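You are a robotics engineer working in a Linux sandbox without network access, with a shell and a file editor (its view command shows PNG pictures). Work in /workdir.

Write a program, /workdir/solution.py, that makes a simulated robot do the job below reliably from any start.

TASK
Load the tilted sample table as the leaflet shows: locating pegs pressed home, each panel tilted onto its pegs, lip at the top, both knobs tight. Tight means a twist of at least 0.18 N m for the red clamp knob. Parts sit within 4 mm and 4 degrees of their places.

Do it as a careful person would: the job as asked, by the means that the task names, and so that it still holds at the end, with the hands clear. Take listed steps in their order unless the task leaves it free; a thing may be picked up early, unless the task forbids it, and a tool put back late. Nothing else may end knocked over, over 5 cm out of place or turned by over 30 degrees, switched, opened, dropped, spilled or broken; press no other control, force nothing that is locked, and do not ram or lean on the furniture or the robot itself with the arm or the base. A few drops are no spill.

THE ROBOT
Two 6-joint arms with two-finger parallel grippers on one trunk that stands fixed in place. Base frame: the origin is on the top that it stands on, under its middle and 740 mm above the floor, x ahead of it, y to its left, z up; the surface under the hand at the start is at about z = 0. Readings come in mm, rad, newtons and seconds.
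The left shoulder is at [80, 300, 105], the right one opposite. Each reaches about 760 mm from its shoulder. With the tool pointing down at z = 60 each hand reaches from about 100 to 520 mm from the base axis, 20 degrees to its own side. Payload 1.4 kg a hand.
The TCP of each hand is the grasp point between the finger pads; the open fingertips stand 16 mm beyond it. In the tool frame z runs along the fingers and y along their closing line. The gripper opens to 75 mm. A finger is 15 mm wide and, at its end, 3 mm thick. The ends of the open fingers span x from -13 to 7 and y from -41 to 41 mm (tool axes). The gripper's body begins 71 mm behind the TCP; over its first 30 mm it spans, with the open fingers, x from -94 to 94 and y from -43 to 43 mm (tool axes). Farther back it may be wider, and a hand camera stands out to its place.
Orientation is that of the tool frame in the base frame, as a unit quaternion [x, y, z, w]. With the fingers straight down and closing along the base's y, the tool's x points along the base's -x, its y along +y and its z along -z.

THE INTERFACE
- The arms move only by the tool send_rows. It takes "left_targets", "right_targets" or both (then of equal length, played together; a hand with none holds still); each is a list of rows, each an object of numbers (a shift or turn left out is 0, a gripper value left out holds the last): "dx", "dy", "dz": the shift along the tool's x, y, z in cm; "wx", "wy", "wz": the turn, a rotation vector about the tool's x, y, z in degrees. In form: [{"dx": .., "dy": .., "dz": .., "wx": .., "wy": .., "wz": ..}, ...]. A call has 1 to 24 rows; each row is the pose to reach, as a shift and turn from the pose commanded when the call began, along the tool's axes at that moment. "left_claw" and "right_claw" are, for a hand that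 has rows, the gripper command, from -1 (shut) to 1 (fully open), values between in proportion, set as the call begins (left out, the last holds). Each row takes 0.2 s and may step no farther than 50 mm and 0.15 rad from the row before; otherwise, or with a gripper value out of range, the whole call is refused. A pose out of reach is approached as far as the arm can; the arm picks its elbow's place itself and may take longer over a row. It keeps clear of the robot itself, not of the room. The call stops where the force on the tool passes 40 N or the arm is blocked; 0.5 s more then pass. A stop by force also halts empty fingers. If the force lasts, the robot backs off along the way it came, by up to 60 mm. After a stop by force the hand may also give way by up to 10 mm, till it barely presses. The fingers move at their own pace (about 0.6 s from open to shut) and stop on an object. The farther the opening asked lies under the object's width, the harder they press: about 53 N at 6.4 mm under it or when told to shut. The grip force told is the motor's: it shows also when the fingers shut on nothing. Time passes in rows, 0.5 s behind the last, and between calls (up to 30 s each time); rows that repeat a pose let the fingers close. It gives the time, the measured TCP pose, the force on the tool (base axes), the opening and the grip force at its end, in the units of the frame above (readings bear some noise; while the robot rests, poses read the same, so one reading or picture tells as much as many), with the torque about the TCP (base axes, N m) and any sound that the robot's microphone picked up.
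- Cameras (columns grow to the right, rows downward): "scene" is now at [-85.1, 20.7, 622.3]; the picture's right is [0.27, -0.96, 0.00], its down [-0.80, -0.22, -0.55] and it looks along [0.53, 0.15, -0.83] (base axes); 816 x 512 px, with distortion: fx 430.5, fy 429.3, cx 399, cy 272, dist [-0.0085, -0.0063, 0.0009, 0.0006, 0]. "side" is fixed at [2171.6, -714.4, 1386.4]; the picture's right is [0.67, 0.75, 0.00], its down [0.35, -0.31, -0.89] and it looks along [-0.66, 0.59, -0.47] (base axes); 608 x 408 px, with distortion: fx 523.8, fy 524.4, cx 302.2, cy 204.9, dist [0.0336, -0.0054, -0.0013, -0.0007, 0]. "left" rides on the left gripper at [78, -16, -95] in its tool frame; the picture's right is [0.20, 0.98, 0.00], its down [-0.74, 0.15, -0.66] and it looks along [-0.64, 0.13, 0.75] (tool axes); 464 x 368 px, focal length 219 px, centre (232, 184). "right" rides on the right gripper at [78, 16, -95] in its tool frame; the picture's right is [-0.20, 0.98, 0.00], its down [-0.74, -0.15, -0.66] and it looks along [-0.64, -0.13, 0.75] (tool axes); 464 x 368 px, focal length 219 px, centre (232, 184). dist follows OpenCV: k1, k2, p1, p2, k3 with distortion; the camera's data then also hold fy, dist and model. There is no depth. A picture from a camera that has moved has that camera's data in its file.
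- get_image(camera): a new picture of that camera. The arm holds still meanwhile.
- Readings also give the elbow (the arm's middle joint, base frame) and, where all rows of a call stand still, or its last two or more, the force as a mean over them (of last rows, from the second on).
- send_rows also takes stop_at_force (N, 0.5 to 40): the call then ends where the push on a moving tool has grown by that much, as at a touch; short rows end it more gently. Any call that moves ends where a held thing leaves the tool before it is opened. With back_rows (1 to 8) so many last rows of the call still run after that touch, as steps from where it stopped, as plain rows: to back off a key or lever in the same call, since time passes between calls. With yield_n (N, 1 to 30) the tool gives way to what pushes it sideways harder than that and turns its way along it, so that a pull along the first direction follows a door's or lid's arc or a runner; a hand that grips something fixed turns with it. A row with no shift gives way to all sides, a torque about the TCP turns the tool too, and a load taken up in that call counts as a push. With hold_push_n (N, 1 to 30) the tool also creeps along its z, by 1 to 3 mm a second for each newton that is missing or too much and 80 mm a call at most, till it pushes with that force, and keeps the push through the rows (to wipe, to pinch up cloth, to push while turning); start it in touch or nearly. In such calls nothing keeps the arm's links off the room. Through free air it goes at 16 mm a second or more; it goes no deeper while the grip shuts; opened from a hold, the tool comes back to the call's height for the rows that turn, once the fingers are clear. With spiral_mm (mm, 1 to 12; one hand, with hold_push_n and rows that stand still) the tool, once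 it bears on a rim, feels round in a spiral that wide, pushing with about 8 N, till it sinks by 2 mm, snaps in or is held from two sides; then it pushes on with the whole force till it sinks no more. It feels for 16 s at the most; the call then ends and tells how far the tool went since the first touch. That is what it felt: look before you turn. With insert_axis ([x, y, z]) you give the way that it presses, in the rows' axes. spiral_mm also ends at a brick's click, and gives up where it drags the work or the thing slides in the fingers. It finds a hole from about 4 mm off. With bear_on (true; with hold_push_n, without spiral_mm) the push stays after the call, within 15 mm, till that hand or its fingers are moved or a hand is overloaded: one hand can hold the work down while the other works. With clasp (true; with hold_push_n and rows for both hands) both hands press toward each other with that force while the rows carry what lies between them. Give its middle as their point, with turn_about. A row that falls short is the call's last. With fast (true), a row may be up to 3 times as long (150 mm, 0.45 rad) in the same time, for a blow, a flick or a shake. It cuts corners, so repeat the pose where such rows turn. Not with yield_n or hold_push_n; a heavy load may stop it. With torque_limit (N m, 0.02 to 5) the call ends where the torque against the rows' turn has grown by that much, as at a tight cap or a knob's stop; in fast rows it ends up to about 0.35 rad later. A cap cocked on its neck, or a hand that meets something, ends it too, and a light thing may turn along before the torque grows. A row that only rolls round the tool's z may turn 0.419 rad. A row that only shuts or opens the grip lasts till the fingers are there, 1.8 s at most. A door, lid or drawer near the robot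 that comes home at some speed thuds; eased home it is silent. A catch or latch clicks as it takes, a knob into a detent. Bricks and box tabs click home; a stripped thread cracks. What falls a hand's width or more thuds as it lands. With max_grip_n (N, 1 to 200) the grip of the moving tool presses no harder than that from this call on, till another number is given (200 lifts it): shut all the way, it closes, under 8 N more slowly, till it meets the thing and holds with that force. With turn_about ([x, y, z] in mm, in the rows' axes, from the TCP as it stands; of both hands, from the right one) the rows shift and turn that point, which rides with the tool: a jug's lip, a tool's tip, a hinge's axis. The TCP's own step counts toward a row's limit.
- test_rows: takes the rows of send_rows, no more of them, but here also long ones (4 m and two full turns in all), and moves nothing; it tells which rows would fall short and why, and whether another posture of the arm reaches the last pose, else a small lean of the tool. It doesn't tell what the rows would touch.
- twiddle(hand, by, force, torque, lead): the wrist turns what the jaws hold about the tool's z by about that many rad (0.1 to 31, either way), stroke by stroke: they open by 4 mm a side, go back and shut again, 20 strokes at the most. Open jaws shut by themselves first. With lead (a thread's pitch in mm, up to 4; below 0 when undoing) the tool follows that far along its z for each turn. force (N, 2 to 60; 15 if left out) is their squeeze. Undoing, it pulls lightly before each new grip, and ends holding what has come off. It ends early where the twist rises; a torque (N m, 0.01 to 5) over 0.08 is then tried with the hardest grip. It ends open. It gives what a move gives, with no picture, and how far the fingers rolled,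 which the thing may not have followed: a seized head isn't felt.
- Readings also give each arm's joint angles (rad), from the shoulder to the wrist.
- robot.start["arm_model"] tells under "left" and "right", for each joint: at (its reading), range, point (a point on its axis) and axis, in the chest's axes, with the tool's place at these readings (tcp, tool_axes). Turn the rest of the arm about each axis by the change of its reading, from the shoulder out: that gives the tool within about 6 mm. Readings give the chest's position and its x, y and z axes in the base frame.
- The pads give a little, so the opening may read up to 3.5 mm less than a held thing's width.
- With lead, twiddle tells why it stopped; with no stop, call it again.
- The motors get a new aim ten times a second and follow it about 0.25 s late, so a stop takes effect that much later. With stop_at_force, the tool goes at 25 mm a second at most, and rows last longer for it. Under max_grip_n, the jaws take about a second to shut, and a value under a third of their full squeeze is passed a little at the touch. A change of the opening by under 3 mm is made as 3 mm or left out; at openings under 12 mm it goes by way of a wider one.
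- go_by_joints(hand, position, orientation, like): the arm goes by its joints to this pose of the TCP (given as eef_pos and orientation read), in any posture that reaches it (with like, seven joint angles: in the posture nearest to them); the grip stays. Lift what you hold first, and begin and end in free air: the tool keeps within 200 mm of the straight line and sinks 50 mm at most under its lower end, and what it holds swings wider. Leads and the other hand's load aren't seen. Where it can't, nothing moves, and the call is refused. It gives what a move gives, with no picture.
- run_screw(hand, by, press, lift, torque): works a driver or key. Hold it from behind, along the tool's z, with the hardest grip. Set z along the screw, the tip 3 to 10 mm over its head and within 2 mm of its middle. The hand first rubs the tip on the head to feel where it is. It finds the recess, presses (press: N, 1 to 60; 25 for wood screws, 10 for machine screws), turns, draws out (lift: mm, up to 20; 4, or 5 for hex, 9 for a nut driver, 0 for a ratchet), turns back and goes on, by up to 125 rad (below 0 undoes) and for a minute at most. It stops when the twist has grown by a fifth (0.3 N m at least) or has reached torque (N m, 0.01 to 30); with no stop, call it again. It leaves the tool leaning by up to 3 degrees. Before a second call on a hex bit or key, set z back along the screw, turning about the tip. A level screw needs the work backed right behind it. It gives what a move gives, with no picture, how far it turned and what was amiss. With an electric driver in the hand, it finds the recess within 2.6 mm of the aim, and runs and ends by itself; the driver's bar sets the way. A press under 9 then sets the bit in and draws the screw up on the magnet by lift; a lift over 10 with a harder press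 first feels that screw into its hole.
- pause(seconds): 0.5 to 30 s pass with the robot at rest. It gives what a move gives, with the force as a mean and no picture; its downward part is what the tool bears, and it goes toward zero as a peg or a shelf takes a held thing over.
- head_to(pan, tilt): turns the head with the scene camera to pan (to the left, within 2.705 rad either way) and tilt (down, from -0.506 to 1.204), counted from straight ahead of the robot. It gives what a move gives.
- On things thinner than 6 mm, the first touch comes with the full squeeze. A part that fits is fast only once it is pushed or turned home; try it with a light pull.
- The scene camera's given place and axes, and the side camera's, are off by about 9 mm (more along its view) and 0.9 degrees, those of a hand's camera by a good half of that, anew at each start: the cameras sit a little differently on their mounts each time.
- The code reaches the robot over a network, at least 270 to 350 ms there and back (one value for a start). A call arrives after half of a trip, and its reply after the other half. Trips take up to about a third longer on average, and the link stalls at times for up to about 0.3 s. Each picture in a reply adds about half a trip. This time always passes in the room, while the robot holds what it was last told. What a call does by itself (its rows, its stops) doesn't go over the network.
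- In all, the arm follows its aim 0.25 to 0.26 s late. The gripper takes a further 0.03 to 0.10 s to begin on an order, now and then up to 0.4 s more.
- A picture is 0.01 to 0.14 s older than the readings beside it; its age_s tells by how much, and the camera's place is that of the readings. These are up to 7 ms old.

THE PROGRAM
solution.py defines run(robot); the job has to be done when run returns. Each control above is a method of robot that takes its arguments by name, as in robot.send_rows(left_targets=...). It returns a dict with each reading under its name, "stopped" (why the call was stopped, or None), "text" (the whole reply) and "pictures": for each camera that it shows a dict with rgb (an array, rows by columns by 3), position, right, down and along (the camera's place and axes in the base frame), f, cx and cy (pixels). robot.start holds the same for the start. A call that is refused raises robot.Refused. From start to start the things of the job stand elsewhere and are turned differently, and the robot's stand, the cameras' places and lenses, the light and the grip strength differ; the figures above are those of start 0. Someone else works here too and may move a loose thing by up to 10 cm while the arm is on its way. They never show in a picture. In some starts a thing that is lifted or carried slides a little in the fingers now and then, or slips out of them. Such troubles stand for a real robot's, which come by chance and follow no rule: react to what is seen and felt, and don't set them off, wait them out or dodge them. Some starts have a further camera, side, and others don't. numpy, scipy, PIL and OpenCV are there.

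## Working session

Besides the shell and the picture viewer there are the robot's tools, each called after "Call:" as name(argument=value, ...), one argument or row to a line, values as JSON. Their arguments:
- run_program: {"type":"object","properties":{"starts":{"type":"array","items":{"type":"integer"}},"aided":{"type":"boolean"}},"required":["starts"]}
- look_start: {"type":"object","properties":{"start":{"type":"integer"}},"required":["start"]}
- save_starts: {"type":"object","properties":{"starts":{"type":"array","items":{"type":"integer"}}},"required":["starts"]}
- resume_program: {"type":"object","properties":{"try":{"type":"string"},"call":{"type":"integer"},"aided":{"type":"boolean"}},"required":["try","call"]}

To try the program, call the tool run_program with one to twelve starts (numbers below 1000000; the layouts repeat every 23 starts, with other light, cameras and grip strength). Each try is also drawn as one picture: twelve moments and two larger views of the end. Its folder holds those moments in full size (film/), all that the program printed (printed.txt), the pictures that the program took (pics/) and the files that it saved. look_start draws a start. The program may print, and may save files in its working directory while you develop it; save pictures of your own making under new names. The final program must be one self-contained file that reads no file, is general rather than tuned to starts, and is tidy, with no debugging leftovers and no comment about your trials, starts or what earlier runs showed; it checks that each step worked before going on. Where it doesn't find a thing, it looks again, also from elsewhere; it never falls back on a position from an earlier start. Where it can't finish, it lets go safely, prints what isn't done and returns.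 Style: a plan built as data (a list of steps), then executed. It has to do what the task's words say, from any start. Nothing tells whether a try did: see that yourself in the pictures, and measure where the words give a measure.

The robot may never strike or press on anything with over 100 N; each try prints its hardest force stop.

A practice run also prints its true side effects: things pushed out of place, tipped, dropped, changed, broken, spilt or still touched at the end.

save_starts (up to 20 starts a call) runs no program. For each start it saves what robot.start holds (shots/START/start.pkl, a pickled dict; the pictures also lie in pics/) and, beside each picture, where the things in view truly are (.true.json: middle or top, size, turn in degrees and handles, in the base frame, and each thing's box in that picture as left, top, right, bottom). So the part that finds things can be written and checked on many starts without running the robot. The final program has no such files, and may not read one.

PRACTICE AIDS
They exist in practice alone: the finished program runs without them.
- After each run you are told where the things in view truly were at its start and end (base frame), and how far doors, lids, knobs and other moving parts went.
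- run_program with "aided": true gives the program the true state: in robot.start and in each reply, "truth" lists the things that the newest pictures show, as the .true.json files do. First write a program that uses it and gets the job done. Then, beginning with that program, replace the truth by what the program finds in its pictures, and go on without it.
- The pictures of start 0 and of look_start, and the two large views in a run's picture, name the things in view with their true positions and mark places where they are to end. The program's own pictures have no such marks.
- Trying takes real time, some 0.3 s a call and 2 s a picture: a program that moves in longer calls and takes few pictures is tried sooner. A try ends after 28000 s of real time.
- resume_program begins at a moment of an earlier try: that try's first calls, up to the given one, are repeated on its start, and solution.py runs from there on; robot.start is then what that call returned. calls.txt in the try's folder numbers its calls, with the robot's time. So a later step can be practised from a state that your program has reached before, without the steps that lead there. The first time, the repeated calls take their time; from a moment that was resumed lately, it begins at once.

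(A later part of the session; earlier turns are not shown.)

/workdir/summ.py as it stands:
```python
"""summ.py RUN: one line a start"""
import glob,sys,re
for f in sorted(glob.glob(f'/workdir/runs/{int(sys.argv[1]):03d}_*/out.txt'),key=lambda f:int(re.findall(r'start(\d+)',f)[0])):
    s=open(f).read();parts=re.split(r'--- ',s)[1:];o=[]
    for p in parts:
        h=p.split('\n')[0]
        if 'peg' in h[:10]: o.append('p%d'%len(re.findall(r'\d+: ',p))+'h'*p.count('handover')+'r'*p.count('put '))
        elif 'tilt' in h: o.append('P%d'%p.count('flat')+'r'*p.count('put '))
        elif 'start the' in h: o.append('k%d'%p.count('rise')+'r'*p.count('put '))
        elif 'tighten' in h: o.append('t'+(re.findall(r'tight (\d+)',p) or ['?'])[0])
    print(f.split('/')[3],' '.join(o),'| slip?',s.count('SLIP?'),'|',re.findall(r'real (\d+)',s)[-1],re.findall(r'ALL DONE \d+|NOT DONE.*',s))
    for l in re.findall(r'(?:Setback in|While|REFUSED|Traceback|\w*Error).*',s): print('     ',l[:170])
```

```bash
cd /workdir && python3 summ.py 41
```

```text
041_start1 p3 p4 p18 p0 | slip? 1 | 493 ['NOT DONE press peg 3 home', 'NOT DONE']
      Setback in "press peg 3 home": the fingers were held up on their way in.
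      Setback in "press peg 3 home": the peg does not keep still.
      Setback in "press peg 3 home": the fingers were held up on their way in.
      Setback in "press peg 3 home": the peg does not keep still.
      Setback in "press peg 3 home": the fingers were held up on their way in.
041_start4 p32hhrrr | slip? 4 | 716 ['NOT DONE press peg 6 home', 'NOT DONE']
      Setback in "press peg 6 home": peg 6 did not go home.
      Setback in "press peg 6 home": the peg does not show in the other hand.
      Setback in "press peg 6 home": the peg is not where it was seen.
      Setback in "press peg 6 home": the peg does not show in the other hand.
      Setback in "press peg 6 home": the right hand cannot get at the peg.
041_start5 p1 p1 p2h p1hr p2hr p3hr P1 P1 P1 k1r t25 k7r t25 | slip? 3 | 1373 ['ALL DONE 1262']
      Setback in "press peg 1 home": no free spot for the peg.
041_start6 p1 p10h p11h p1h p4hr p0rrr | slip? 1 | 786 ['NOT DONE press peg 1 home', 'NOT DONE']
      Setback in "press peg 1 home": the fingers missed the peg.
      Setback in "press peg 1 home": the peg is not where it was seen.
      Setback in "press peg 1 home": no free spot for the peg.
      Setback in "press peg 1 home": no free spot for the peg.
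      Setback in "press peg 1 home": no free spot for the peg.
041_start7 p1 p1 p2 p0rrrrr | slip? 0 | 357 ['NOT DONE press peg 3 home', 'NOT DONE']
      Setback in "press peg 3 home": no free spot for the peg.
      Setback in "press peg 3 home": no free spot for the peg.
      Setback in "press peg 3 home": no free spot for the peg.
      Setback in "press peg 3 home": no free spot for the peg.
      Setback in "press peg 3 home": no free spot for the peg.
041_start8 p7hhr p1hrrrr p1hrr p0rr | slip? 0 | 821 ['NOT DONE press peg 3 home', 'NOT DONE']
      Setback in "press peg 6 home": peg 6 did not go home.
      Setback in "press peg 6 home": the left hand cannot get at the peg.
      Setback in "press peg 5 home": no free spot for the peg.
      Setback in "press peg 5 home": no free spot for the peg.
      Setback in "press peg 5 home": no free spot for the peg.
      Setback in "press peg 4 home": no free spot for the peg.
      Setback in "press peg 3 home": the peg is not where it was seen.
      Setback in "press peg 3 home": the peg is not where it was seen.
      Setback in "press peg 3 home": the peg is not where it was seen.
      Setback in "press peg 3 home": no free spot for the peg.
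      Setback in "press peg 3 home": no free spot for the peg.
041_start9 p2 p7 p4h p3h p3hrr p0 | slip? 0 | 1109 ['NOT DONE press peg 1 home', 'NOT DONE']
      Setback in "press peg 2 home": no free spot for the peg.
      Setback in "press peg 2 home": no free spot for the peg.
      Setback in "press peg 1 home": no peg can be taken.
      Setback in "press peg 1 home": no peg can be taken.
      Setback in "press peg 1 home": no peg can be taken.
      Setback in "press peg 1 home": no peg can be taken.
      Setback in "press peg 1 home": no peg can be taken.
041_start10 p2 p1 p3h p3h p2hr p0rrrrr | slip? 0 | 636 ['NOT DONE press peg 1 home', 'NOT DONE']
      Setback in "press peg 2 home": no free spot for the peg.
      Setback in "press peg 1 home": no free spot for the peg.
      Setback in "press peg 1 home": no free spot for the peg.
      Setback in "press peg 1 home": no free spot for the peg.
      Setback in "press peg 1 home": no free spot for the peg.
      Setback in "press peg 1 home": no free spot for the peg.
041_start11 p1 p1 p1 p2h p5hrrrr p5hr P1 P1 P1 k3r t25 k1r t25 | slip? 2 | 1489 ['ALL DONE 1428']
      Setback in "press peg 2 home": no free spot for the peg.
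      Setback in "press peg 2 home": no free spot for the peg.
      Setback in "press peg 2 home": no free spot for the peg.
      Setback in "press peg 1 home": no free spot for the peg.
      Setback in "start the left knob": the fingers were held up on their way in.
      Setback in "start the left knob": the fingers were held up on their way in.
      Setback in "start the left knob": the fingers were held up on their way in.
      Setback in "start the right knob": the right hand cannot get at the knob.
      Setback in "start the right knob": no free spot for the knob.
041_start12 p1 p3 p1 p0 | slip? 0 | 353 ['NOT DONE press peg 3 home', 'NOT DONE']
      Setback in "press peg 3 home": the right hand cannot get at the peg.
      Setback in "press peg 3 home": the peg is not where it was seen.
      Setback in "press peg 3 home": the peg is not where it was seen.
      Setback in "press peg 3 home": the peg is not where it was seen.
      Setback in "press peg 3 home": the peg is not where it was seen.
041_start14 p1 p1 p1 p2h p3hhr p0rrrrr | slip? 1 | 566 ['NOT DONE press peg 1 home', 'NOT DONE']
      Setback in "press peg 2 home": the peg does not show in the other hand.
      Setback in "press peg 1 home": no free spot for the peg.
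      Setback in "press peg 1 home": no free spot for the peg.
      Setback in "press peg 1 home": no free spot for the peg.
      Setback in "press peg 1 home": no free spot for the peg.
      Setback in "press peg 1 home": no free spot for the peg.
041_start22 p3 p5 p3 p1h p0 | slip? 1 | 587 ['NOT DONE press peg 2 home', 'NOT DONE']
      Setback in "press peg 2 home": the peg is not where it was seen.
      Setback in "press peg 2 home": the fingers were held up on their way in.
      Setback in "press peg 2 home": the peg does not keep still.
      Setback in "press peg 2 home": the fingers were held up on their way in.
      Setback in "press peg 2 home": the peg does not keep still.
```

```bash
cd /workdir && wc -l src/*.py && cat src/f_hands.py
```

```text
  120 src/a_geometry.py
  333 src/b_robot.py
  202 src/c_camera.py
  128 src/d_table.py
  283 src/d_things.py
  183 src/e_cell.py
  278 src/f_hands.py
  331 src/g_jobs.py
   70 src/h_plan.py
 1928 total
# ---------------------------------------------------------------- taking and holding

SNUG = 8.0    # how much nearer than the rest of the arm the fingers may come to a thing
AROUND = np.arange(0, 360, 10) * DEG


def rate(arm, ways, cost=0.0, ignore=(), gap=7.0, thorough=False, **outfit):
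    """The cost of each way, a row of tool poses: infinite where it is out of reach or not free."""
    joints = arm.solve(ways)
    room = leeway(joints).min(-1)
    body = body_balls(arm.hand)
    height = (ways[..., Z, :3] @ body[:, :3].T + ways[..., Z, 3:] - body[:, 3]).min((1, 2))
    cost = np.where((room > 0.035) & (height > gap), cost + 0.08 / np.maximum(room, 0.035), np.inf)
    cost = cost + 0.1 * np.nan_to_num(norm((joints[:, 0] - arm.joints()) * JOINT_COST, axis=-1))
    order, rated = np.argsort(cost)[:min(np.isfinite(cost).sum(), 900)], np.full(len(cost), np.inf)
    for start in range(0, len(order), 30):
        batch = order[start:start + 30]
        if cost[batch[0]] > rated.min() and not thorough:
            break
        gaps = arm.clearance(joints[batch].reshape(-1, 6), ignore, snug=SNUG, **outfit).reshape(len(batch), -1).min(-1)
        rated[batch] = np.where(gaps >= gap, cost[batch] + 0.015 * np.maximum(18 - gaps, 0) ** 2, np.inf)
    return rated


def cheapest(costs, trouble):
    if not len(costs) or np.isinf(np.min(costs)):
        raise Setback(trouble)
    return int(np.argmin(costs))


def through(tools, *exits):
    """The ways that lead along the fingers into the tool poses, and out by the exits."""
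    return np.stack([tools @ shift(z=-55), tools @ shift(z=-20), tools, *exits], 1)


@dataclass
class Grasp:
    """Ways to take a thing, as tool poses in the thing's frame, and what each costs."""
    ways: np.ndarray
    cost: np.ndarray
    opening: float
    width: float
    square: np.ndarray = None    # the tool poses once the thing hangs in the fingers

    def rate(self, arm, thing, *ignore):
        return rate(arm, thing.pose @ self.ways, self.cost, [thing, *ignore], opening=self.opening)

    def best(self, arm, thing):
        return cheapest(self.rate(arm, thing), f'the {arm.hand} hand cannot get at the {thing.kind}')

    def way(self, arm, thing):
        return thing.pose @ self.ways[self.best(arm, thing)]


def from_above(height, depth, leans, opening, width, wanted=0.0):
    """Grasps of a round thing from its top, the TCP short of a height on its axis by depth."""
    yaw, lean = grid(AROUND, np.array(leans) * DEG)
    tools = shift(z=height) @ pointing(yaw, lean) @ shift(z=-depth)
    return Grasp(through(tools, shift(z=35) @ tools), 3 * np.abs(lean - wanted * DEG), opening, width)


def from_the_side(height, yaws, leans, slants, opening, width):
    """Grasps of a lying peg across its axis, at a height along that."""
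    yaw, lean, slant = grid(*(np.array(angles) * DEG for angles in (yaws, leans, slants)))
    tools = turn(X, slant) @ pointing(yaw, lean) @ shift(z=-9)
    ways = shift(z=height) @ turn(Y, -np.pi / 2) @ through(tools, shift(z=35) @ tools)
    return Grasp(ways, 2 * np.abs(lean) + 3 * np.abs(slant), opening, width)


PEG_BY_HEAD = from_above(16, 9, [0], 40, 2 * HEAD_RADIUS)
PEG_TO_LAY = from_above(14, 8, range(-35, 36, 5), 40, 2 * HEAD_RADIUS, wanted=-35)
PEG_BY_SIDE = from_the_side(HEAD / 2, [0, 180], range(-30, 46, 15), range(-24, 25, 8), 32, 2 * HEAD_RADIUS)
PEG_BY_PIN = from_the_side(-9.5, [180], [0], [0], 26, 2 * PIN_RADIUS)
KNOB_BY_CAP = from_above(KNOB - 9, 8, [0], 52, 2 * CAP_RADIUS + 1.5)
KNOB_TO_MOVE = from_above(KNOB - 8, 8, range(0, 51, 5), 52, 2 * CAP_RADIUS + 1.5)


def by_the_lip():
    """Grasps of a panel's lip. Where the fingers come askew, the panel swings square as it is lifted."""
    along, lean, flip, skew = grid([-32, -16, 0, 16, 32], np.arange(-30, 46, 15) * DEG, [0, np.pi], np.arange(0, 46, 5) * DEG)
    low = 4.5 + 6 * np.abs(np.sin(lean)) + 7 * np.sin(skew)
    tips = shift(along, PANEL[Y] - SHEET / 2, low)
    back = pointing(flip, lean) @ shift(z=-FINGERTIP)
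    askew = shift(0, (LIP - low) / 2 * np.sin(skew) * np.cos(skew), (LIP - low) / 2 * np.sin(skew) ** 2) @ turn(X, skew)
    tools, square, pivot = tips @ askew @ back, tips @ back, shift(0, REST_BOX[0][Y], -SHEET)
    swung = [shift(*(place(pivot @ turn(X, share * skew) @ inv(pivot) @ square) - place(tools)).T) @ tools for share in (0.5, 1)]
    cost = 6 * skew + 1.5 * np.abs(lean) + np.abs(along) / 40
    return Grasp(through(tools, *swung, shift(z=20) @ swung[1] @ shift(z=-25)), cost, 24, SHEET, square)


PANEL_BY_LIP = by_the_lip()


def close_in(arm, way, opening):
    """Go the last stretch of a way, which brings the open fingers around a thing."""
    arm.must(arm.line(way[1], opening))
    arm.settle(way[1], depth=0.3)
    arm.must(arm.line(way[2], pace=0.3))
    if arm.settle(way[2], depth=0.6) > 6:
        arm.line(way[0])
        raise Setback('the fingers were held up on their way in')


def seize(arm, thing, width):
    """Shut the fingers on a round thing, which they bring square and into their middle."""
    opening = arm.width()
    if abs(arm.grip(0) - width + 1.2) > 3:
        arm.grip(opening)
        arm.line(arm.pose() @ shift(z=-45))
        raise Setback(f'the fingers missed the {thing.kind}')
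    arm.cell.things.remove(thing)
    pose = inv(arm.pose()) @ thing.pose
    thing.pose = shift(pose[X, 3], 0, pose[Z, 3]) @ turn(Y, np.arctan2(pose[X, Z], pose[Z, Z]))
    arm.held, arm.held_width = thing, arm.width()


def approach(arm, thing, grasp):
    """Bring the open fingers around a loose thing, after a look from close by; gives the chosen way and its number."""
    park(arm.cell.other(arm))
    way = grasp.way(arm, thing)
    for _ in range(3):
        arm.go(way[0], FULL_OPENING)
        if thing not in look(arm):
            raise Setback(f'the {thing.kind} is not where it was seen')
        best = grasp.best(arm, thing)
        way = thing.pose @ grasp.ways[best]
        off = to_vector(inv(arm.pose()) @ way[0])
        if norm(off[:3]) < 12 and norm(off[3:]) < 0.3:
            close_in(arm, way, grasp.opening)
            return best, way
    raise Setback(f'the {thing.kind} does not keep still')


def take(arm, thing, grasp):
    _, way = approach(arm, thing, grasp)
    seize(arm, thing, grasp.width)
    arm.line(way[3])
    check_hold(arm)


def take_panel(arm, panel, grasp):
    """Pinch a panel's lip and lift that end till the panel hangs square in the fingers."""
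    best, way = approach(arm, panel, grasp)
    print('lip', list(map(int, np.unravel_index(best, (5, 6, 2, 10)))), to_vector(inv(way[2]) @ arm.pose())[:3], end=' ')
    print('w', arm.grip(0, 15), end=' ')
    arm.cell.things.remove(panel)
    for pose in way[3:5] if norm(place(way[4] - way[2])) > 1 else []:
        arm.line(pose, pace=0.3)
        print(arm.width(), end=' ')
    panel.pose = inv(grasp.square[best])
    arm.held, arm.held_width = panel, arm.grip(0)
    arm.line(way[5])
    print(arm.held_width, arm.width())
    check_hold(arm)


def check_hold(arm, view=None):
    """Make sure that what was held is still there: by the fingers' width or, for a thin sheet, by sight."""
    if arm.width() < arm.held_width - 1.5 or arm.held.kind in PANELS and not refit_held(arm, view or View(arm)):
        kind, arm.held, arm.cell.lost_at = arm.held.kind, None, place(arm.pose())[:2]
        raise Setback(f'the {kind} slipped from the {arm.hand} hand')


def let_go(arm, opening, back=45):
    """Open the fingers and draw them back; gives the thing, with its pose in the base frame."""
    thing, arm.held = arm.held, None
    thing.pose = arm.pose() @ thing.pose
    arm.grip(opening)
    arm.line(arm.pose() @ shift(z=-back))
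    return thing


def resting_poses(thing):
    """Poses in which a held thing may be let go on the bench, those it then takes, and their cost."""
    xs, ys = np.arange(130, 400, 35.0), np.arange(-420, 430, 35.0)
    if thing.kind != 'peg':
        x, y, yaw = grid(xs, ys, AROUND[::3])
        return (shift(x, y, SHEET * (thing.kind in PANELS)) @ turn(Z, yaw),) * 2 + (0 * x,)
    x, y, yaw, slope, spin = grid(xs, ys, AROUND[::3], np.array([0, 10, 20, 30, 43]) * DEG, [0, np.pi])
    height = np.maximum(HEAD_RADIUS * np.cos(slope), PIN * np.sin(slope) + PIN_RADIUS * np.cos(slope))
    flat = shift(x, y, HEAD_RADIUS) @ turn(Z, yaw) @ turn(Y, np.pi / 2)
    return shift(z=height - HEAD_RADIUS) @ flat @ turn(Y, -slope) @ turn(Z, spin), flat, 5 * slope


def put_down(arm, taker=None, grasp=None):
    """Lay a held thing on a free spot of the bench, one at which the taker has a grasp of it."""
    cell, thing = arm.cell, arm.held
    park(cell.other(arm))
    poses, after, cost = resting_poses(thing)
    outline = carry(after, thing.extent())
    room = np.min([box_distance(obstacle, outline).min(-1) for _, obstacle in cell.obstacles()], 0)
    cost = np.where(room > 25, cost + 20 / np.clip(room, 25, 70) + norm(place(poses) - place(arm.pose()), axis=-1) / 400, np.inf)
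    ways = shift(z=[45, 12, 0.5]) @ (poses @ inv(thing.pose))[:, None]
    if taker:
        handy = grasp.ways[np.argsort(grasp.cost, kind='stable')[:min(36, np.isfinite(grasp.cost).sum()):6]]
        ease = np.max([leeway(taker.solve(after[:, None] @ way)).min(-1) for way in handy], 0)
        cost = np.where(ease > 0.15, cost + 0.1 / np.maximum(ease, 0.15), np.inf)
    cost = rate(arm, ways, cost, gap=5, thorough=bool(taker), opening=arm.width() + 14)
    if taker:
        cost = np.min([rate(taker, after[:, None] @ way, cost, [arm], 8, opening=grasp.opening + 16) for way in handy], 0)
    way = ways[cheapest(cost, f'no free spot for the {thing.kind}')]
    arm.go(way[0])
    check_hold(arm)
    arm.line(way[1])
    arm.line(way[2], pace=0.3)
    cell.things.append(thing)
    let_go(arm, arm.width() + 16, 50)
    if thing.kind == 'peg':
        thing.pose = lying(thing.middle() * [1, 1, 0] + [0, 0, HEAD_RADIUS], np.arctan2(*thing.pose[1::-1, Z]))
    thing.seen_from = np.inf
    arm.grip(FULL_OPENING)
    look(arm)
    print('put', thing.kind, thing.middle().round())


SLIPS = [shift(x, 0, z) @ turn(Y, angle * DEG) for x, z, angle in itertools.product((0, -4, 4), (0, 4, 8), (0, -7, 7, -14, 14))]


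def refit_held(arm, view):
    """Measure anew how a thing sits in the fingers; tells whether it shows there."""
    tool, thing, image = view.tool(), arm.held, view.rgb
    if thing.kind in PANELS:
        edges, doubt = panel_edges, [8, 4, 4, 0.04, 0.08, 0.02]
    else:
        edges, doubt = contour(HEAD_BODY), [2, 0.5, 2, 1e-3, 0.03, 1e-3]
    if thing.kind == 'knob':
        edges, image = contour(CAP_BODY, -1), 2 * (image[..., 0] - image[..., 1])

    def fit_from(slip):
        return view.fit(edges, tool @ slip @ thing.pose, doubt, (7, 5, 3, 2, 2), image)

    fit = fit_from(np.eye(4))
    if fit.share < 0.66:
        slid = max(map(fit_from, SLIPS), key=lambda fit: fit.support)
        print('SLIP?', round(slid.support / max(fit.support, 1), 2), end=' ')
        fit = slid if slid.support > (1.1 if thing.kind in PANELS else 1.6) * fit.support else fit
    print('held', fit.agreeing, round(fit.share, 2), (to_vector(inv(tool @ thing.pose) @ fit.pose) * [1, 1, 1, 57, 57, 57]).round(1), end=' ')
    if fit.share > 0.5:
        thing.pose = inv(tool) @ fit.pose
    view.hide(thing, tool)
    return fit.share > 0.5


def hand_over(giver):
    """Pass a peg, held by its pin, to the other hand, which takes it by the head."""
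    cell, peg = giver.cell, giver.held
    taker = cell.other(giver)
    grasp = Grasp(through(shift(z=16) @ pointing(np.array([0.5, -0.5]) * np.pi, 0) @ shift(z=-9)), np.zeros(2), 44, 2 * HEAD_RADIUS)
    x, y, z, yaw, pitch, roll = grid([150, 200, 250], [-60, 0, 60], [60, 100, 140], AROUND[::2],
                                     np.arange(0, 91, 15) * DEG, AROUND[::2])
    tools = shift(x, y, z) @ pointing(yaw, pitch, roll)
    cost = np.where(leeway(giver.solve(tools)) > 0.25, z / 100, np.inf)
    tools, cost = tools[np.isfinite(cost)], cost[np.isfinite(cost)]
    cost = np.min([rate(taker, tools[:, None] @ peg.pose @ way, cost, [giver], 20, True) for way in grasp.ways], 0)
    giver.go(tools[cheapest(rate(giver, tools[:, None], cost, gap=25), 'no room to hand the peg over')])
    check_hold(giver)
    refit_held(giver, View(giver))
    in_hand, giver.held = peg.pose, None
    peg.pose = giver.pose() @ in_hand
    cell.things.append(peg)
    try:
        taker.go(grasp.way(taker, peg)[0], FULL_OPENING)
        fit = View(taker).fit(contour(HEAD_BODY), peg.pose, [3, 3, 3, 1e-3, 1e-3, 1e-3], (8, 6, 4, 3, 2))
        print('handover', fit.agreeing, round(fit.share, 2), to_vector(inv(peg.pose) @ fit.pose)[:3])
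        if fit.share < 0.6:
            raise Setback('the peg does not show in the other hand')
        peg.pose = fit.pose
        close_in(taker, grasp.way(taker, peg), grasp.opening)
        seize(taker, peg, grasp.width)
    except Setback:
        cell.things.remove(peg)
        peg.pose, giver.held = in_hand, peg
        raise
    giver.grip(40)
    taker.line(taker.pose() @ shift(z=-45))
    check_hold(taker)
```

```bash
cd /workdir && cat src/g_jobs.py src/h_plan.py
```

```text
# ---------------------------------------------------------------- the steps of the job

def table_from(view):
    """The table's pose as a close view shows it, with the pegs that are in it as further marks."""
    cell = view.arm.cell
    pegs = [thing for thing in cell.loaded.values() if thing.kind == 'peg']
    for thing in cell.loaded.values():
        if thing not in pegs:
            view.hide(thing, cell.table())

    def edges(eye):
        bare = table_edges(eye)
        for peg in pegs:
            bare = bare.only(norm(bare.points - place(peg.pose), axis=-1) > HEAD_RADIUS)
        return Edges.join([bare] + [contour(carry(peg.pose, HEAD_BODY), 0, 16)(eye) for peg in pegs])

    fits = [view.fit(edges, cell.table(), [3, 3, 3, 0.01, 0.01, 0.01], reaches) for reaches in ((5, 3, 2, 2), (12, 9, 6, 4, 3, 2, 2))]
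    fit = max(fits, key=lambda fit: fit.support)
    print('table', fit.agreeing, round(fit.share, 2), to_vector(inv(cell.table()) @ fit.pose)[:3].round(1), end=' ')
    return fit.pose if fit.agreeing >= 12 and fit.share > 0.6 else cell.table()


def seatings(table, seat, in_hand, rolls=AROUND):
    """The ways that bring a held round thing down the table's normal to its seat."""
    return (table @ seat @ turn(Z, rolls))[:, None] @ shift(z=[50, 18, 0]) @ inv(in_hand)


def aim_at(arm, seat, rolls=AROUND):
    """Bring a held round thing before its seat and look at both; gives the pose that it is to have."""
    cell, thing = arm.cell, arm.held
    park(cell.other(arm))
    ways = seatings(cell.table(), seat, thing.pose, rolls)
    best = cheapest(rate(arm, ways, 0, ['table'], opening=arm.width() + 24), f'no way to the seat of the {thing.kind}')
    arm.go(ways[best, 0])
    check_hold(arm)
    view = View(arm)
    refit_held(arm, view)
    return table_from(view) @ seat @ turn(Z, rolls[best])


def over_home(arm, home):
    """Where a held thing is, seen from its home."""
    return carry(inv(home), place(arm.pose() @ arm.held.pose))


def bear_down(arm, home, forces, rolls=0.0):
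    """Push a held thing toward its home with one force after the other, keeping it square."""
    in_hand, (x, y, z) = arm.held.pose, over_home(arm, home)
    square = arm.solve(home @ shift(x, y, z) @ turn(Z, rolls) @ inv(in_hand))
    square -= arm.misreading(square, arm.heading)
    return arm.send(square + arm.strain(np.outer(forces, -home[:3, Z]), place(in_hand)), learn=0)


TAPS = np.vstack([np.zeros((4, 3)), circle(1.5, count=5), circle(2.8, count=7)])[:, :2]


def taps(arm, home, entry):
    """Set a held thing down again and again around its seat; gives the height at which it comes to bear."""
    drift = np.zeros(2)
    for k, offset in enumerate(TAPS):
        over, under = (home @ shift(*offset - drift, entry + z) @ inv(arm.held.pose) for z in (10, -8))
        arm.line(over, learn=0)
        arm.line(under, pace=0.13, learn=0)
        drift += 0.3 * (over_home(arm, home)[:2] - offset)
        print(f'{k}:', *over_home(arm, home).round(1), end=' ')
        bear_down(arm, home, [6, 9, 9])
        check_hold(arm)
        print('>', over_home(arm, home)[Z].round(1), end='; ')
        yield over_home(arm, home)[Z]


def press_home(arm, home):
    """Push ever harder on a peg in its hole; tells whether it went home."""
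    for force in (18, 25, 32):
        heard = bear_down(arm, home, [force - 6, force, force, force]).get('heard', '')
        print(force, over_home(arm, home).round(1), heard, end=' ')
        if 'snap' in heard:
            break
    bear_down(arm, home, [force / 2, 0, 0])
    print(arm.hand, over_home(arm, home).round(1))
    return 'snap' in heard or over_home(arm, home)[Z] < -2


def press_peg(arm, name, seat):
    for _ in range(2):
        home = aim_at(arm, seat)
        if any(height < PIN - 5.5 for height in taps(arm, home, PIN)) and press_home(arm, home):
            let_go(arm, 44)
            arm.cell.loaded[name] = Thing('peg', seat)
            return
        arm.line(home @ shift(z=45) @ inv(arm.held.pose), learn=0)
    raise Setback(f'{name} did not go home')


def easiest(options):
    """Of several (arm, thing, grasp), the one that is simplest to carry out, or None."""
    costs = [grasp.rate(arm, thing, arm.cell.other(arm)).min() for arm, thing, grasp in options]
    return options[int(np.argmin(costs))] if np.isfinite(costs).any() else None


STEADY_REACH = 560.0    # beyond this an arm sets a pin down too unsteadily


def holder(cell):
    return next((arm for arm in cell.arms if arm.held), None)


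def fetch_peg(cell, able):
    """Get a peg, by its head, into one of the hands that can set it."""
    for _ in range(3):
        pegs = fetchable(cell, 'peg')
        standing, flat = ([peg for peg in pegs if peg.upright() == upright] for upright in (True, False))
        if option := easiest([(arm, peg, PEG_BY_HEAD) for arm in able for peg in standing]):
            return take(*option)
        if option := easiest([(cell.other(arm), peg, PEG_BY_PIN) for arm in able for peg in flat]):
            take(*option)
            return hand_over(option[0])
        option = (easiest([(arm, peg, PEG_BY_SIDE) for arm in cell.arms for peg in flat])
                  or easiest([(arm, peg, PEG_TO_LAY) for arm in cell.arms for peg in standing]))
        if not option:
            break
        take(*option)
        put_down(option[0], option[0] if cell.other(option[0]) in able else cell.other(option[0]), PEG_BY_PIN)
    raise Setback('no peg can be taken')


def set_peg(cell, hole):
    """Fetch a locating peg and press it home in a hole, counted from the left."""
    seat = shift(HOLES[hole - 1])
    ways = seatings(cell.table(), seat, inv(PEG_BY_HEAD.ways[0, 2]))
    fetch_peg(cell, [arm for arm in cell.arms if np.isfinite(rate(arm, ways, 0, ['table', cell.other(arm)]).min())
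                     and norm((place(cell.table() @ seat) - foot(arm.hand))[:2]) < STEADY_REACH])
    press_peg(holder(cell), f'peg {hole}', seat)


LOWER_EDGE = shift(0, -PANEL[Y], -SHEET)


def raised(up, out, tilt):
    """A panel's pose, seen from its home, with the lower edge up the slope and out from the plate."""
    return LOWER_EDGE @ shift(0, up, out) @ turn(X, np.asarray(tilt) * DEG) @ inv(LOWER_EDGE)


LAYING = raised([26, 16, 14, -7, -6], [42, 12, -3, -3, -2], [12, 12, 12, 12, -1.5])


def panel_seat(kind):
    return shift(SLOT_PITCH * (PANELS.index(kind) - 1), HEAD_RADIUS + PANEL[Y], SHEET)


def off_home(home, pose):
    """How a panel's lower edge lies off its home: a shift in mm and a turn in degrees."""
    return to_vector(inv(home @ LOWER_EDGE) @ pose @ LOWER_EDGE) / [1, 1, 1, DEG, DEG, DEG]


def tilt_in(arm, seat):
    """Stand a held panel on its pegs and tilt it onto the plate; tells whether it lies in its slot."""
    panel, view = arm.held, View(arm)
    check_hold(arm, view)
    way = table_from(view) @ seat @ LAYING @ inv(panel.pose)
    for goal, within in zip(way, (3, 1.5)):
        arm.line(goal, pace=0.3)
        arm.settle(goal, within, depth=0.3, about=panel.pose @ LOWER_EDGE, lever=60)
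        print(off_home(arm.cell.table() @ seat, arm.pose() @ panel.pose).round(1), end=' ')
    for goal in way[2:]:
        arm.line(goal, pace=0.2, learn=0)
    view = View(arm)
    shows = refit_held(arm, view)
    off = off_home(table_from(view) @ seat, view.tool() @ panel.pose)
    print('flat', off.round(1))
    return shows and np.all(np.abs(off) < [4.5, 4, 4, 3, 3, 3])


def stays_put(arm, seat):
    """Let a panel go in its slot and look at it; where it lies amiss, lift it out again."""
    in_hand, panel = arm.held.pose, let_go(arm, 32, 50)
    arm.grip(FULL_OPENING)
    view = View(arm)
    fit = fit_panel(view, panel.pose, view.free, [4, 4, 4, 0.04, 0.04, 0.04])
    view.hide(Thing(panel.kind, fit.pose), np.eye(4))
    home = table_from(view) @ seat
    print('final', fit.agreeing, round(fit.share, 2), off_home(home, fit.pose).round(1))
    if fit.share < 0.6 or np.all(np.abs(off_home(home, fit.pose)) < [3.8, 3.5, 3.5, 2.5, 2.5, 2.5]):
        return True
    close_in(arm, through(fit.pose[None] @ inv(in_hand))[0], PANEL_BY_LIP.opening)
    panel.pose, arm.held, arm.held_width = in_hand, panel, arm.grip(0)
    return False


def lay_panel(arm):
    cell, panel = arm.cell, arm.held
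    seat = panel_seat(panel.kind)
    park(cell.other(arm))
    arm.go(cell.table() @ seat @ LAYING[0] @ inv(panel.pose))
    for _ in range(4):
        if tilt_in(arm, seat) and stays_put(arm, seat):
            cell.loaded[panel.kind] = Thing(panel.kind, seat)
            return
        for pose in LAYING[1::-1]:
            arm.line(cell.table() @ seat @ pose @ inv(panel.pose), pace=0.3, learn=0)
    raise Setback(f'the {panel.kind} panel does not go into its slot')


def load_panel(cell, kind):
    """Fetch a panel by its lip and tilt it onto its pegs, by way of the bench where no one arm can do both."""
    ways = (cell.table() @ panel_seat(kind) @ np.array([*LAYING[:2], np.eye(4)]))[None] @ PANEL_BY_LIP.square[:, None]
    grasps = {arm: replace(PANEL_BY_LIP, cost=rate(arm, ways, PANEL_BY_LIP.cost, [cell.other(arm)], 5, True, opening=24))
              for arm in cell.arms}
    for _ in range(3):
        panel = fetchable(cell, kind)[0]
        if option := easiest([(arm, panel, grasp) for arm, grasp in grasps.items()]):
            take_panel(*option)
            return lay_panel(option[0])
        option = easiest([(arm, panel, PANEL_BY_LIP) for arm in cell.arms])
        if not option:
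            break
        taker = min(cell.arms, key=lambda arm: np.mean(np.minimum(grasps[arm].cost, 10)))
        take_panel(*option)
        put_down(option[0], taker, grasps[taker])
    raise Setback(f'the {kind} panel cannot be taken')


KNOB_IN_HAND = inv(KNOB_BY_CAP.ways[0, 2])
THREAD, PITCH = 7.5, 1.2         # how far a knob runs down its stud, and how far in one turn
TIGHT = 0.3                      # the twist to be felt, in N m, with a margin over the 0.18 asked for
ROLL_STIFFNESS = 8.5             # of the whole arm, in N m per rad
BRISKLY = {'pace': 2.2, 'fast': True}


def knob_seat(stud):
    """Where a knob sits when its thread has just caught."""
    return shift(*STUDS[stud - 1], SHEET + THREAD)


def stroke(arm, stud):
    """The rolls about a stud, in clockwise order, through which an arm can turn a knob in one go."""
    cell = arm.cell
    ways = seatings(cell.table(), knob_seat(stud), KNOB_IN_HAND)
    wrist = SIDE[arm.hand] * np.nan_to_num(arm.solve(ways[:, 2])[:, 5], nan=np.pi)
    costs = rate(arm, ways, 0, ['table', f'knob {stud}', cell.other(arm)], thorough=True, opening=56)
    order = np.argsort(wrist)
    runs = [list(run) for free, run in itertools.groupby(order, lambda k: costs[k] < 1.5 and abs(wrist[k]) < 1.3) if free]
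    return np.unwrap(AROUND[max(runs, key=len, default=[])])


def catches(arm, home):
    """Give a knob that bears on its stud a part of a turn; tells whether the thread then holds it against a light pull."""
    bear_down(arm, home, np.full(9, 7), np.maximum(-0.08 * np.arange(1, 10), -0.64))
    low = over_home(arm, home)
    arm.line(home @ shift(*low + [0, 0, 13]) @ turn(Z, -0.64) @ inv(arm.held.pose), pace=0.3, learn=0)
    print('rise', (over_home(arm, home) - low)[Z].round(1), end='; ')
    check_hold(arm)
    return over_home(arm, home)[Z] - low[Z] < 7


def thread_on(arm, stud):
    rolls = stroke(arm, stud)
    for _ in range(2):
        home = aim_at(arm, knob_seat(stud), rolls[len(rolls) // 2 - 3:][:2])
        if any(catches(arm, home) for _ in taps(arm, home, 0)):
            arm.line(home @ turn(Z, -0.64) @ inv(arm.held.pose), pace=0.3, learn=0)
            let_go(arm, 50)
            arm.cell.loaded[f'knob {stud}'] = Thing('knob', knob_seat(stud))
            return
        arm.line(home @ shift(z=45) @ inv(arm.held.pose), learn=0)
    raise Setback('the knob does not catch on its stud')


def start_knob(cell, stud):
    """Fetch a knob and start it on a stud, counted from the left."""
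    spans = {arm: len(stroke(arm, stud)) for arm in cell.arms}
    able = [arm for arm in cell.arms if spans[arm] >= max(7, max(spans.values()) - 3)]
    for _ in range(3):
        knobs = fetchable(cell, 'knob')
        if option := easiest([(arm, knob, KNOB_BY_CAP) for arm in able for knob in knobs]):
            take(*option)
            return thread_on(option[0], stud)
        option = easiest([(arm, knob, KNOB_TO_MOVE) for arm in cell.arms for knob in knobs])
        if not option or not able:
            break
        take(*option)
        put_down(option[0], option[0] if option[0] in able else able[0], KNOB_BY_CAP)
    raise Setback('no knob can be taken')


def twist(arm, goal):
    """The twist that the fingers bear at the end of a stroke, from the motors' torque and from how far the tool trails."""
    pose = arm.pose()
    told = -np.dot(arm.read('moment'), pose[:3, Z]) - 0.08
    trailed = ROLL_STIFFNESS * (to_vector(inv(pose) @ goal)[5] - 0.007)
    print(f'({told:.2f} {trailed:.2f})' if told + trailed > 0.15 else '.', end=' ')
    return (told + 2 * trailed) / 3


def turn_knob(arm, poses, squeeze):
    """One stroke through tool poses; gives the twist at its end, or None where it was cut short."""
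    arm.settle(poses[0], 2.5)
    if abs(arm.grip(0, squeeze) - KNOB_BY_CAP.width) > 3.5:
        raise Setback('the fingers missed the knob')
    reply = arm.follow(arm.solve(poses[1:]), learn=0, **(BRISKLY if len(poses) > 4 else {'pace': 0.5}))
    felt = None if reply['stopped'] else twist(arm, poses[-1])
    arm.grip(44)
    return felt


def tighten_knob(cell, stud):
    """Run a knob down stroke by stroke. The squeeze is so light that the fingers slip on it once it is tight."""
    knob = cell.loaded[f'knob {stud}']
    arm = max(cell.arms, key=lambda arm: len(stroke(arm, stud)) - norm(place(arm.pose() - cell.table() @ knob.pose)) / 60)
    rolls = stroke(arm, stud)
    at = len(rolls) // 2
    park(cell.other(arm))
    arm.go(seatings(cell.table(), knob.pose, KNOB_IN_HAND, rolls)[at, 0], FULL_OPENING)
    table = table_from(View(arm))
    close_in(arm, seatings(table, knob.pose, KNOB_IN_HAND, rolls)[at], 44)
    squeeze, resists = 25, False
    for _ in range(60):
        poses = seatings(table, knob.pose, KNOB_IN_HAND, rolls)[:, 2]
        first, last = (len(rolls) // 2 - 2, len(rolls) // 2 + 1) if resists else (0, len(rolls) - 1)
        at = np.argmin(norm(poses[:, :3, X] - arm.pose()[:3, X], axis=-1))
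        arm.must(arm.follow(arm.solve(poses[np.linspace(at, first, abs(at - first) + 1).astype(int)]), **BRISKLY))
        felt = turn_knob(arm, poses[first:last + 1], squeeze)
        if resists and felt is not None and felt > TIGHT:
            print('tight', squeeze, knob.pose[Z, 3].round(1))
            return arm.line(arm.pose() @ shift(z=-50))
        squeeze += 8 * (resists and felt is not None and felt > 0.12)
        resists = felt is None or felt > 0.12
        knob.pose[Z, 3] = max(knob.pose[Z, 3] - PITCH * (rolls[first] - rolls[last]) / (2 * np.pi), SHEET)
    raise Setback('the knob does not get tight')


# ---------------------------------------------------------------- the plan

@dataclass
class Step:
    title: str
    action: object
    arguments: tuple = ()


PLAN = [
    Step('study the table with the left hand', study_table, ('left',)),
    Step('survey the left of the bench', survey, ('left',)),
    Step('study the table with the right hand', study_table, ('right',)),
    Step('survey the right of the bench', survey, ('right',)),
    Step('find all parts', take_stock),
    *[Step(f'press peg {hole} home', set_peg, (hole,)) for hole in (6, 5, 4, 3, 2, 1)],
    *[Step(f'tilt the {kind} panel onto its pegs', load_panel, (kind,)) for kind in PANELS],
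    Step('start the left knob', start_knob, (1,)),
    Step('tighten the left knob', tighten_knob, (1,)),
    Step('start the right knob', start_knob, (2,)),
    Step('tighten the right knob', tighten_knob, (2,)),
]
TRIES = 5


def back_off(arm):
    """Draw an arm back from whatever it is close to."""
    if not arm.held and arm.width() < 44:
        arm.grip(44)
    if arm.clearance(arm.joints()).min() < 15:
        ways = np.array([arm.pose() @ shift(z=-40), shift(z=40) @ arm.pose()])
        joints = arm.solve(ways)
        gaps = np.where(leeway(joints) > 0, arm.clearance(np.nan_to_num(joints)), -np.inf)
        arm.line(ways[np.argmax(gaps + [10, 0])], pace=0.3)


def free_hands(cell):
    """Get both arms clear and lay down what they hold."""
    for action in (back_off, lambda arm: arm.held and put_down(arm)):
        for arm in cell.arms:
            try:
                action(arm)
            except (Setback, cell.robot.Refused) as trouble:
                print(f'While freeing the {arm.hand} hand: {trouble}.')


def carry_out(cell, step):
    """Do a step, starting it afresh after a setback; tells whether it got done."""
    for _ in range(TRIES):
        try:
            step.action(cell, *step.arguments)
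            return True
        except (Setback, cell.robot.Refused) as trouble:
            print(f'Setback in "{step.title}": {trouble}.')
            free_hands(cell)
            if holder(cell):
                break
    return False


def withdraw(cell):
    for arm in cell.arms:
        park(arm)


def run(robot):
    cell = Cell(robot)
    undone = list(itertools.dropwhile(lambda step: carry_out(cell, step), PLAN))
    carry_out(cell, Step('withdraw the arms', withdraw))
    print('Not done: ' + '; '.join(step.title for step in undone) + '.' if undone else 'The table is loaded.')
```

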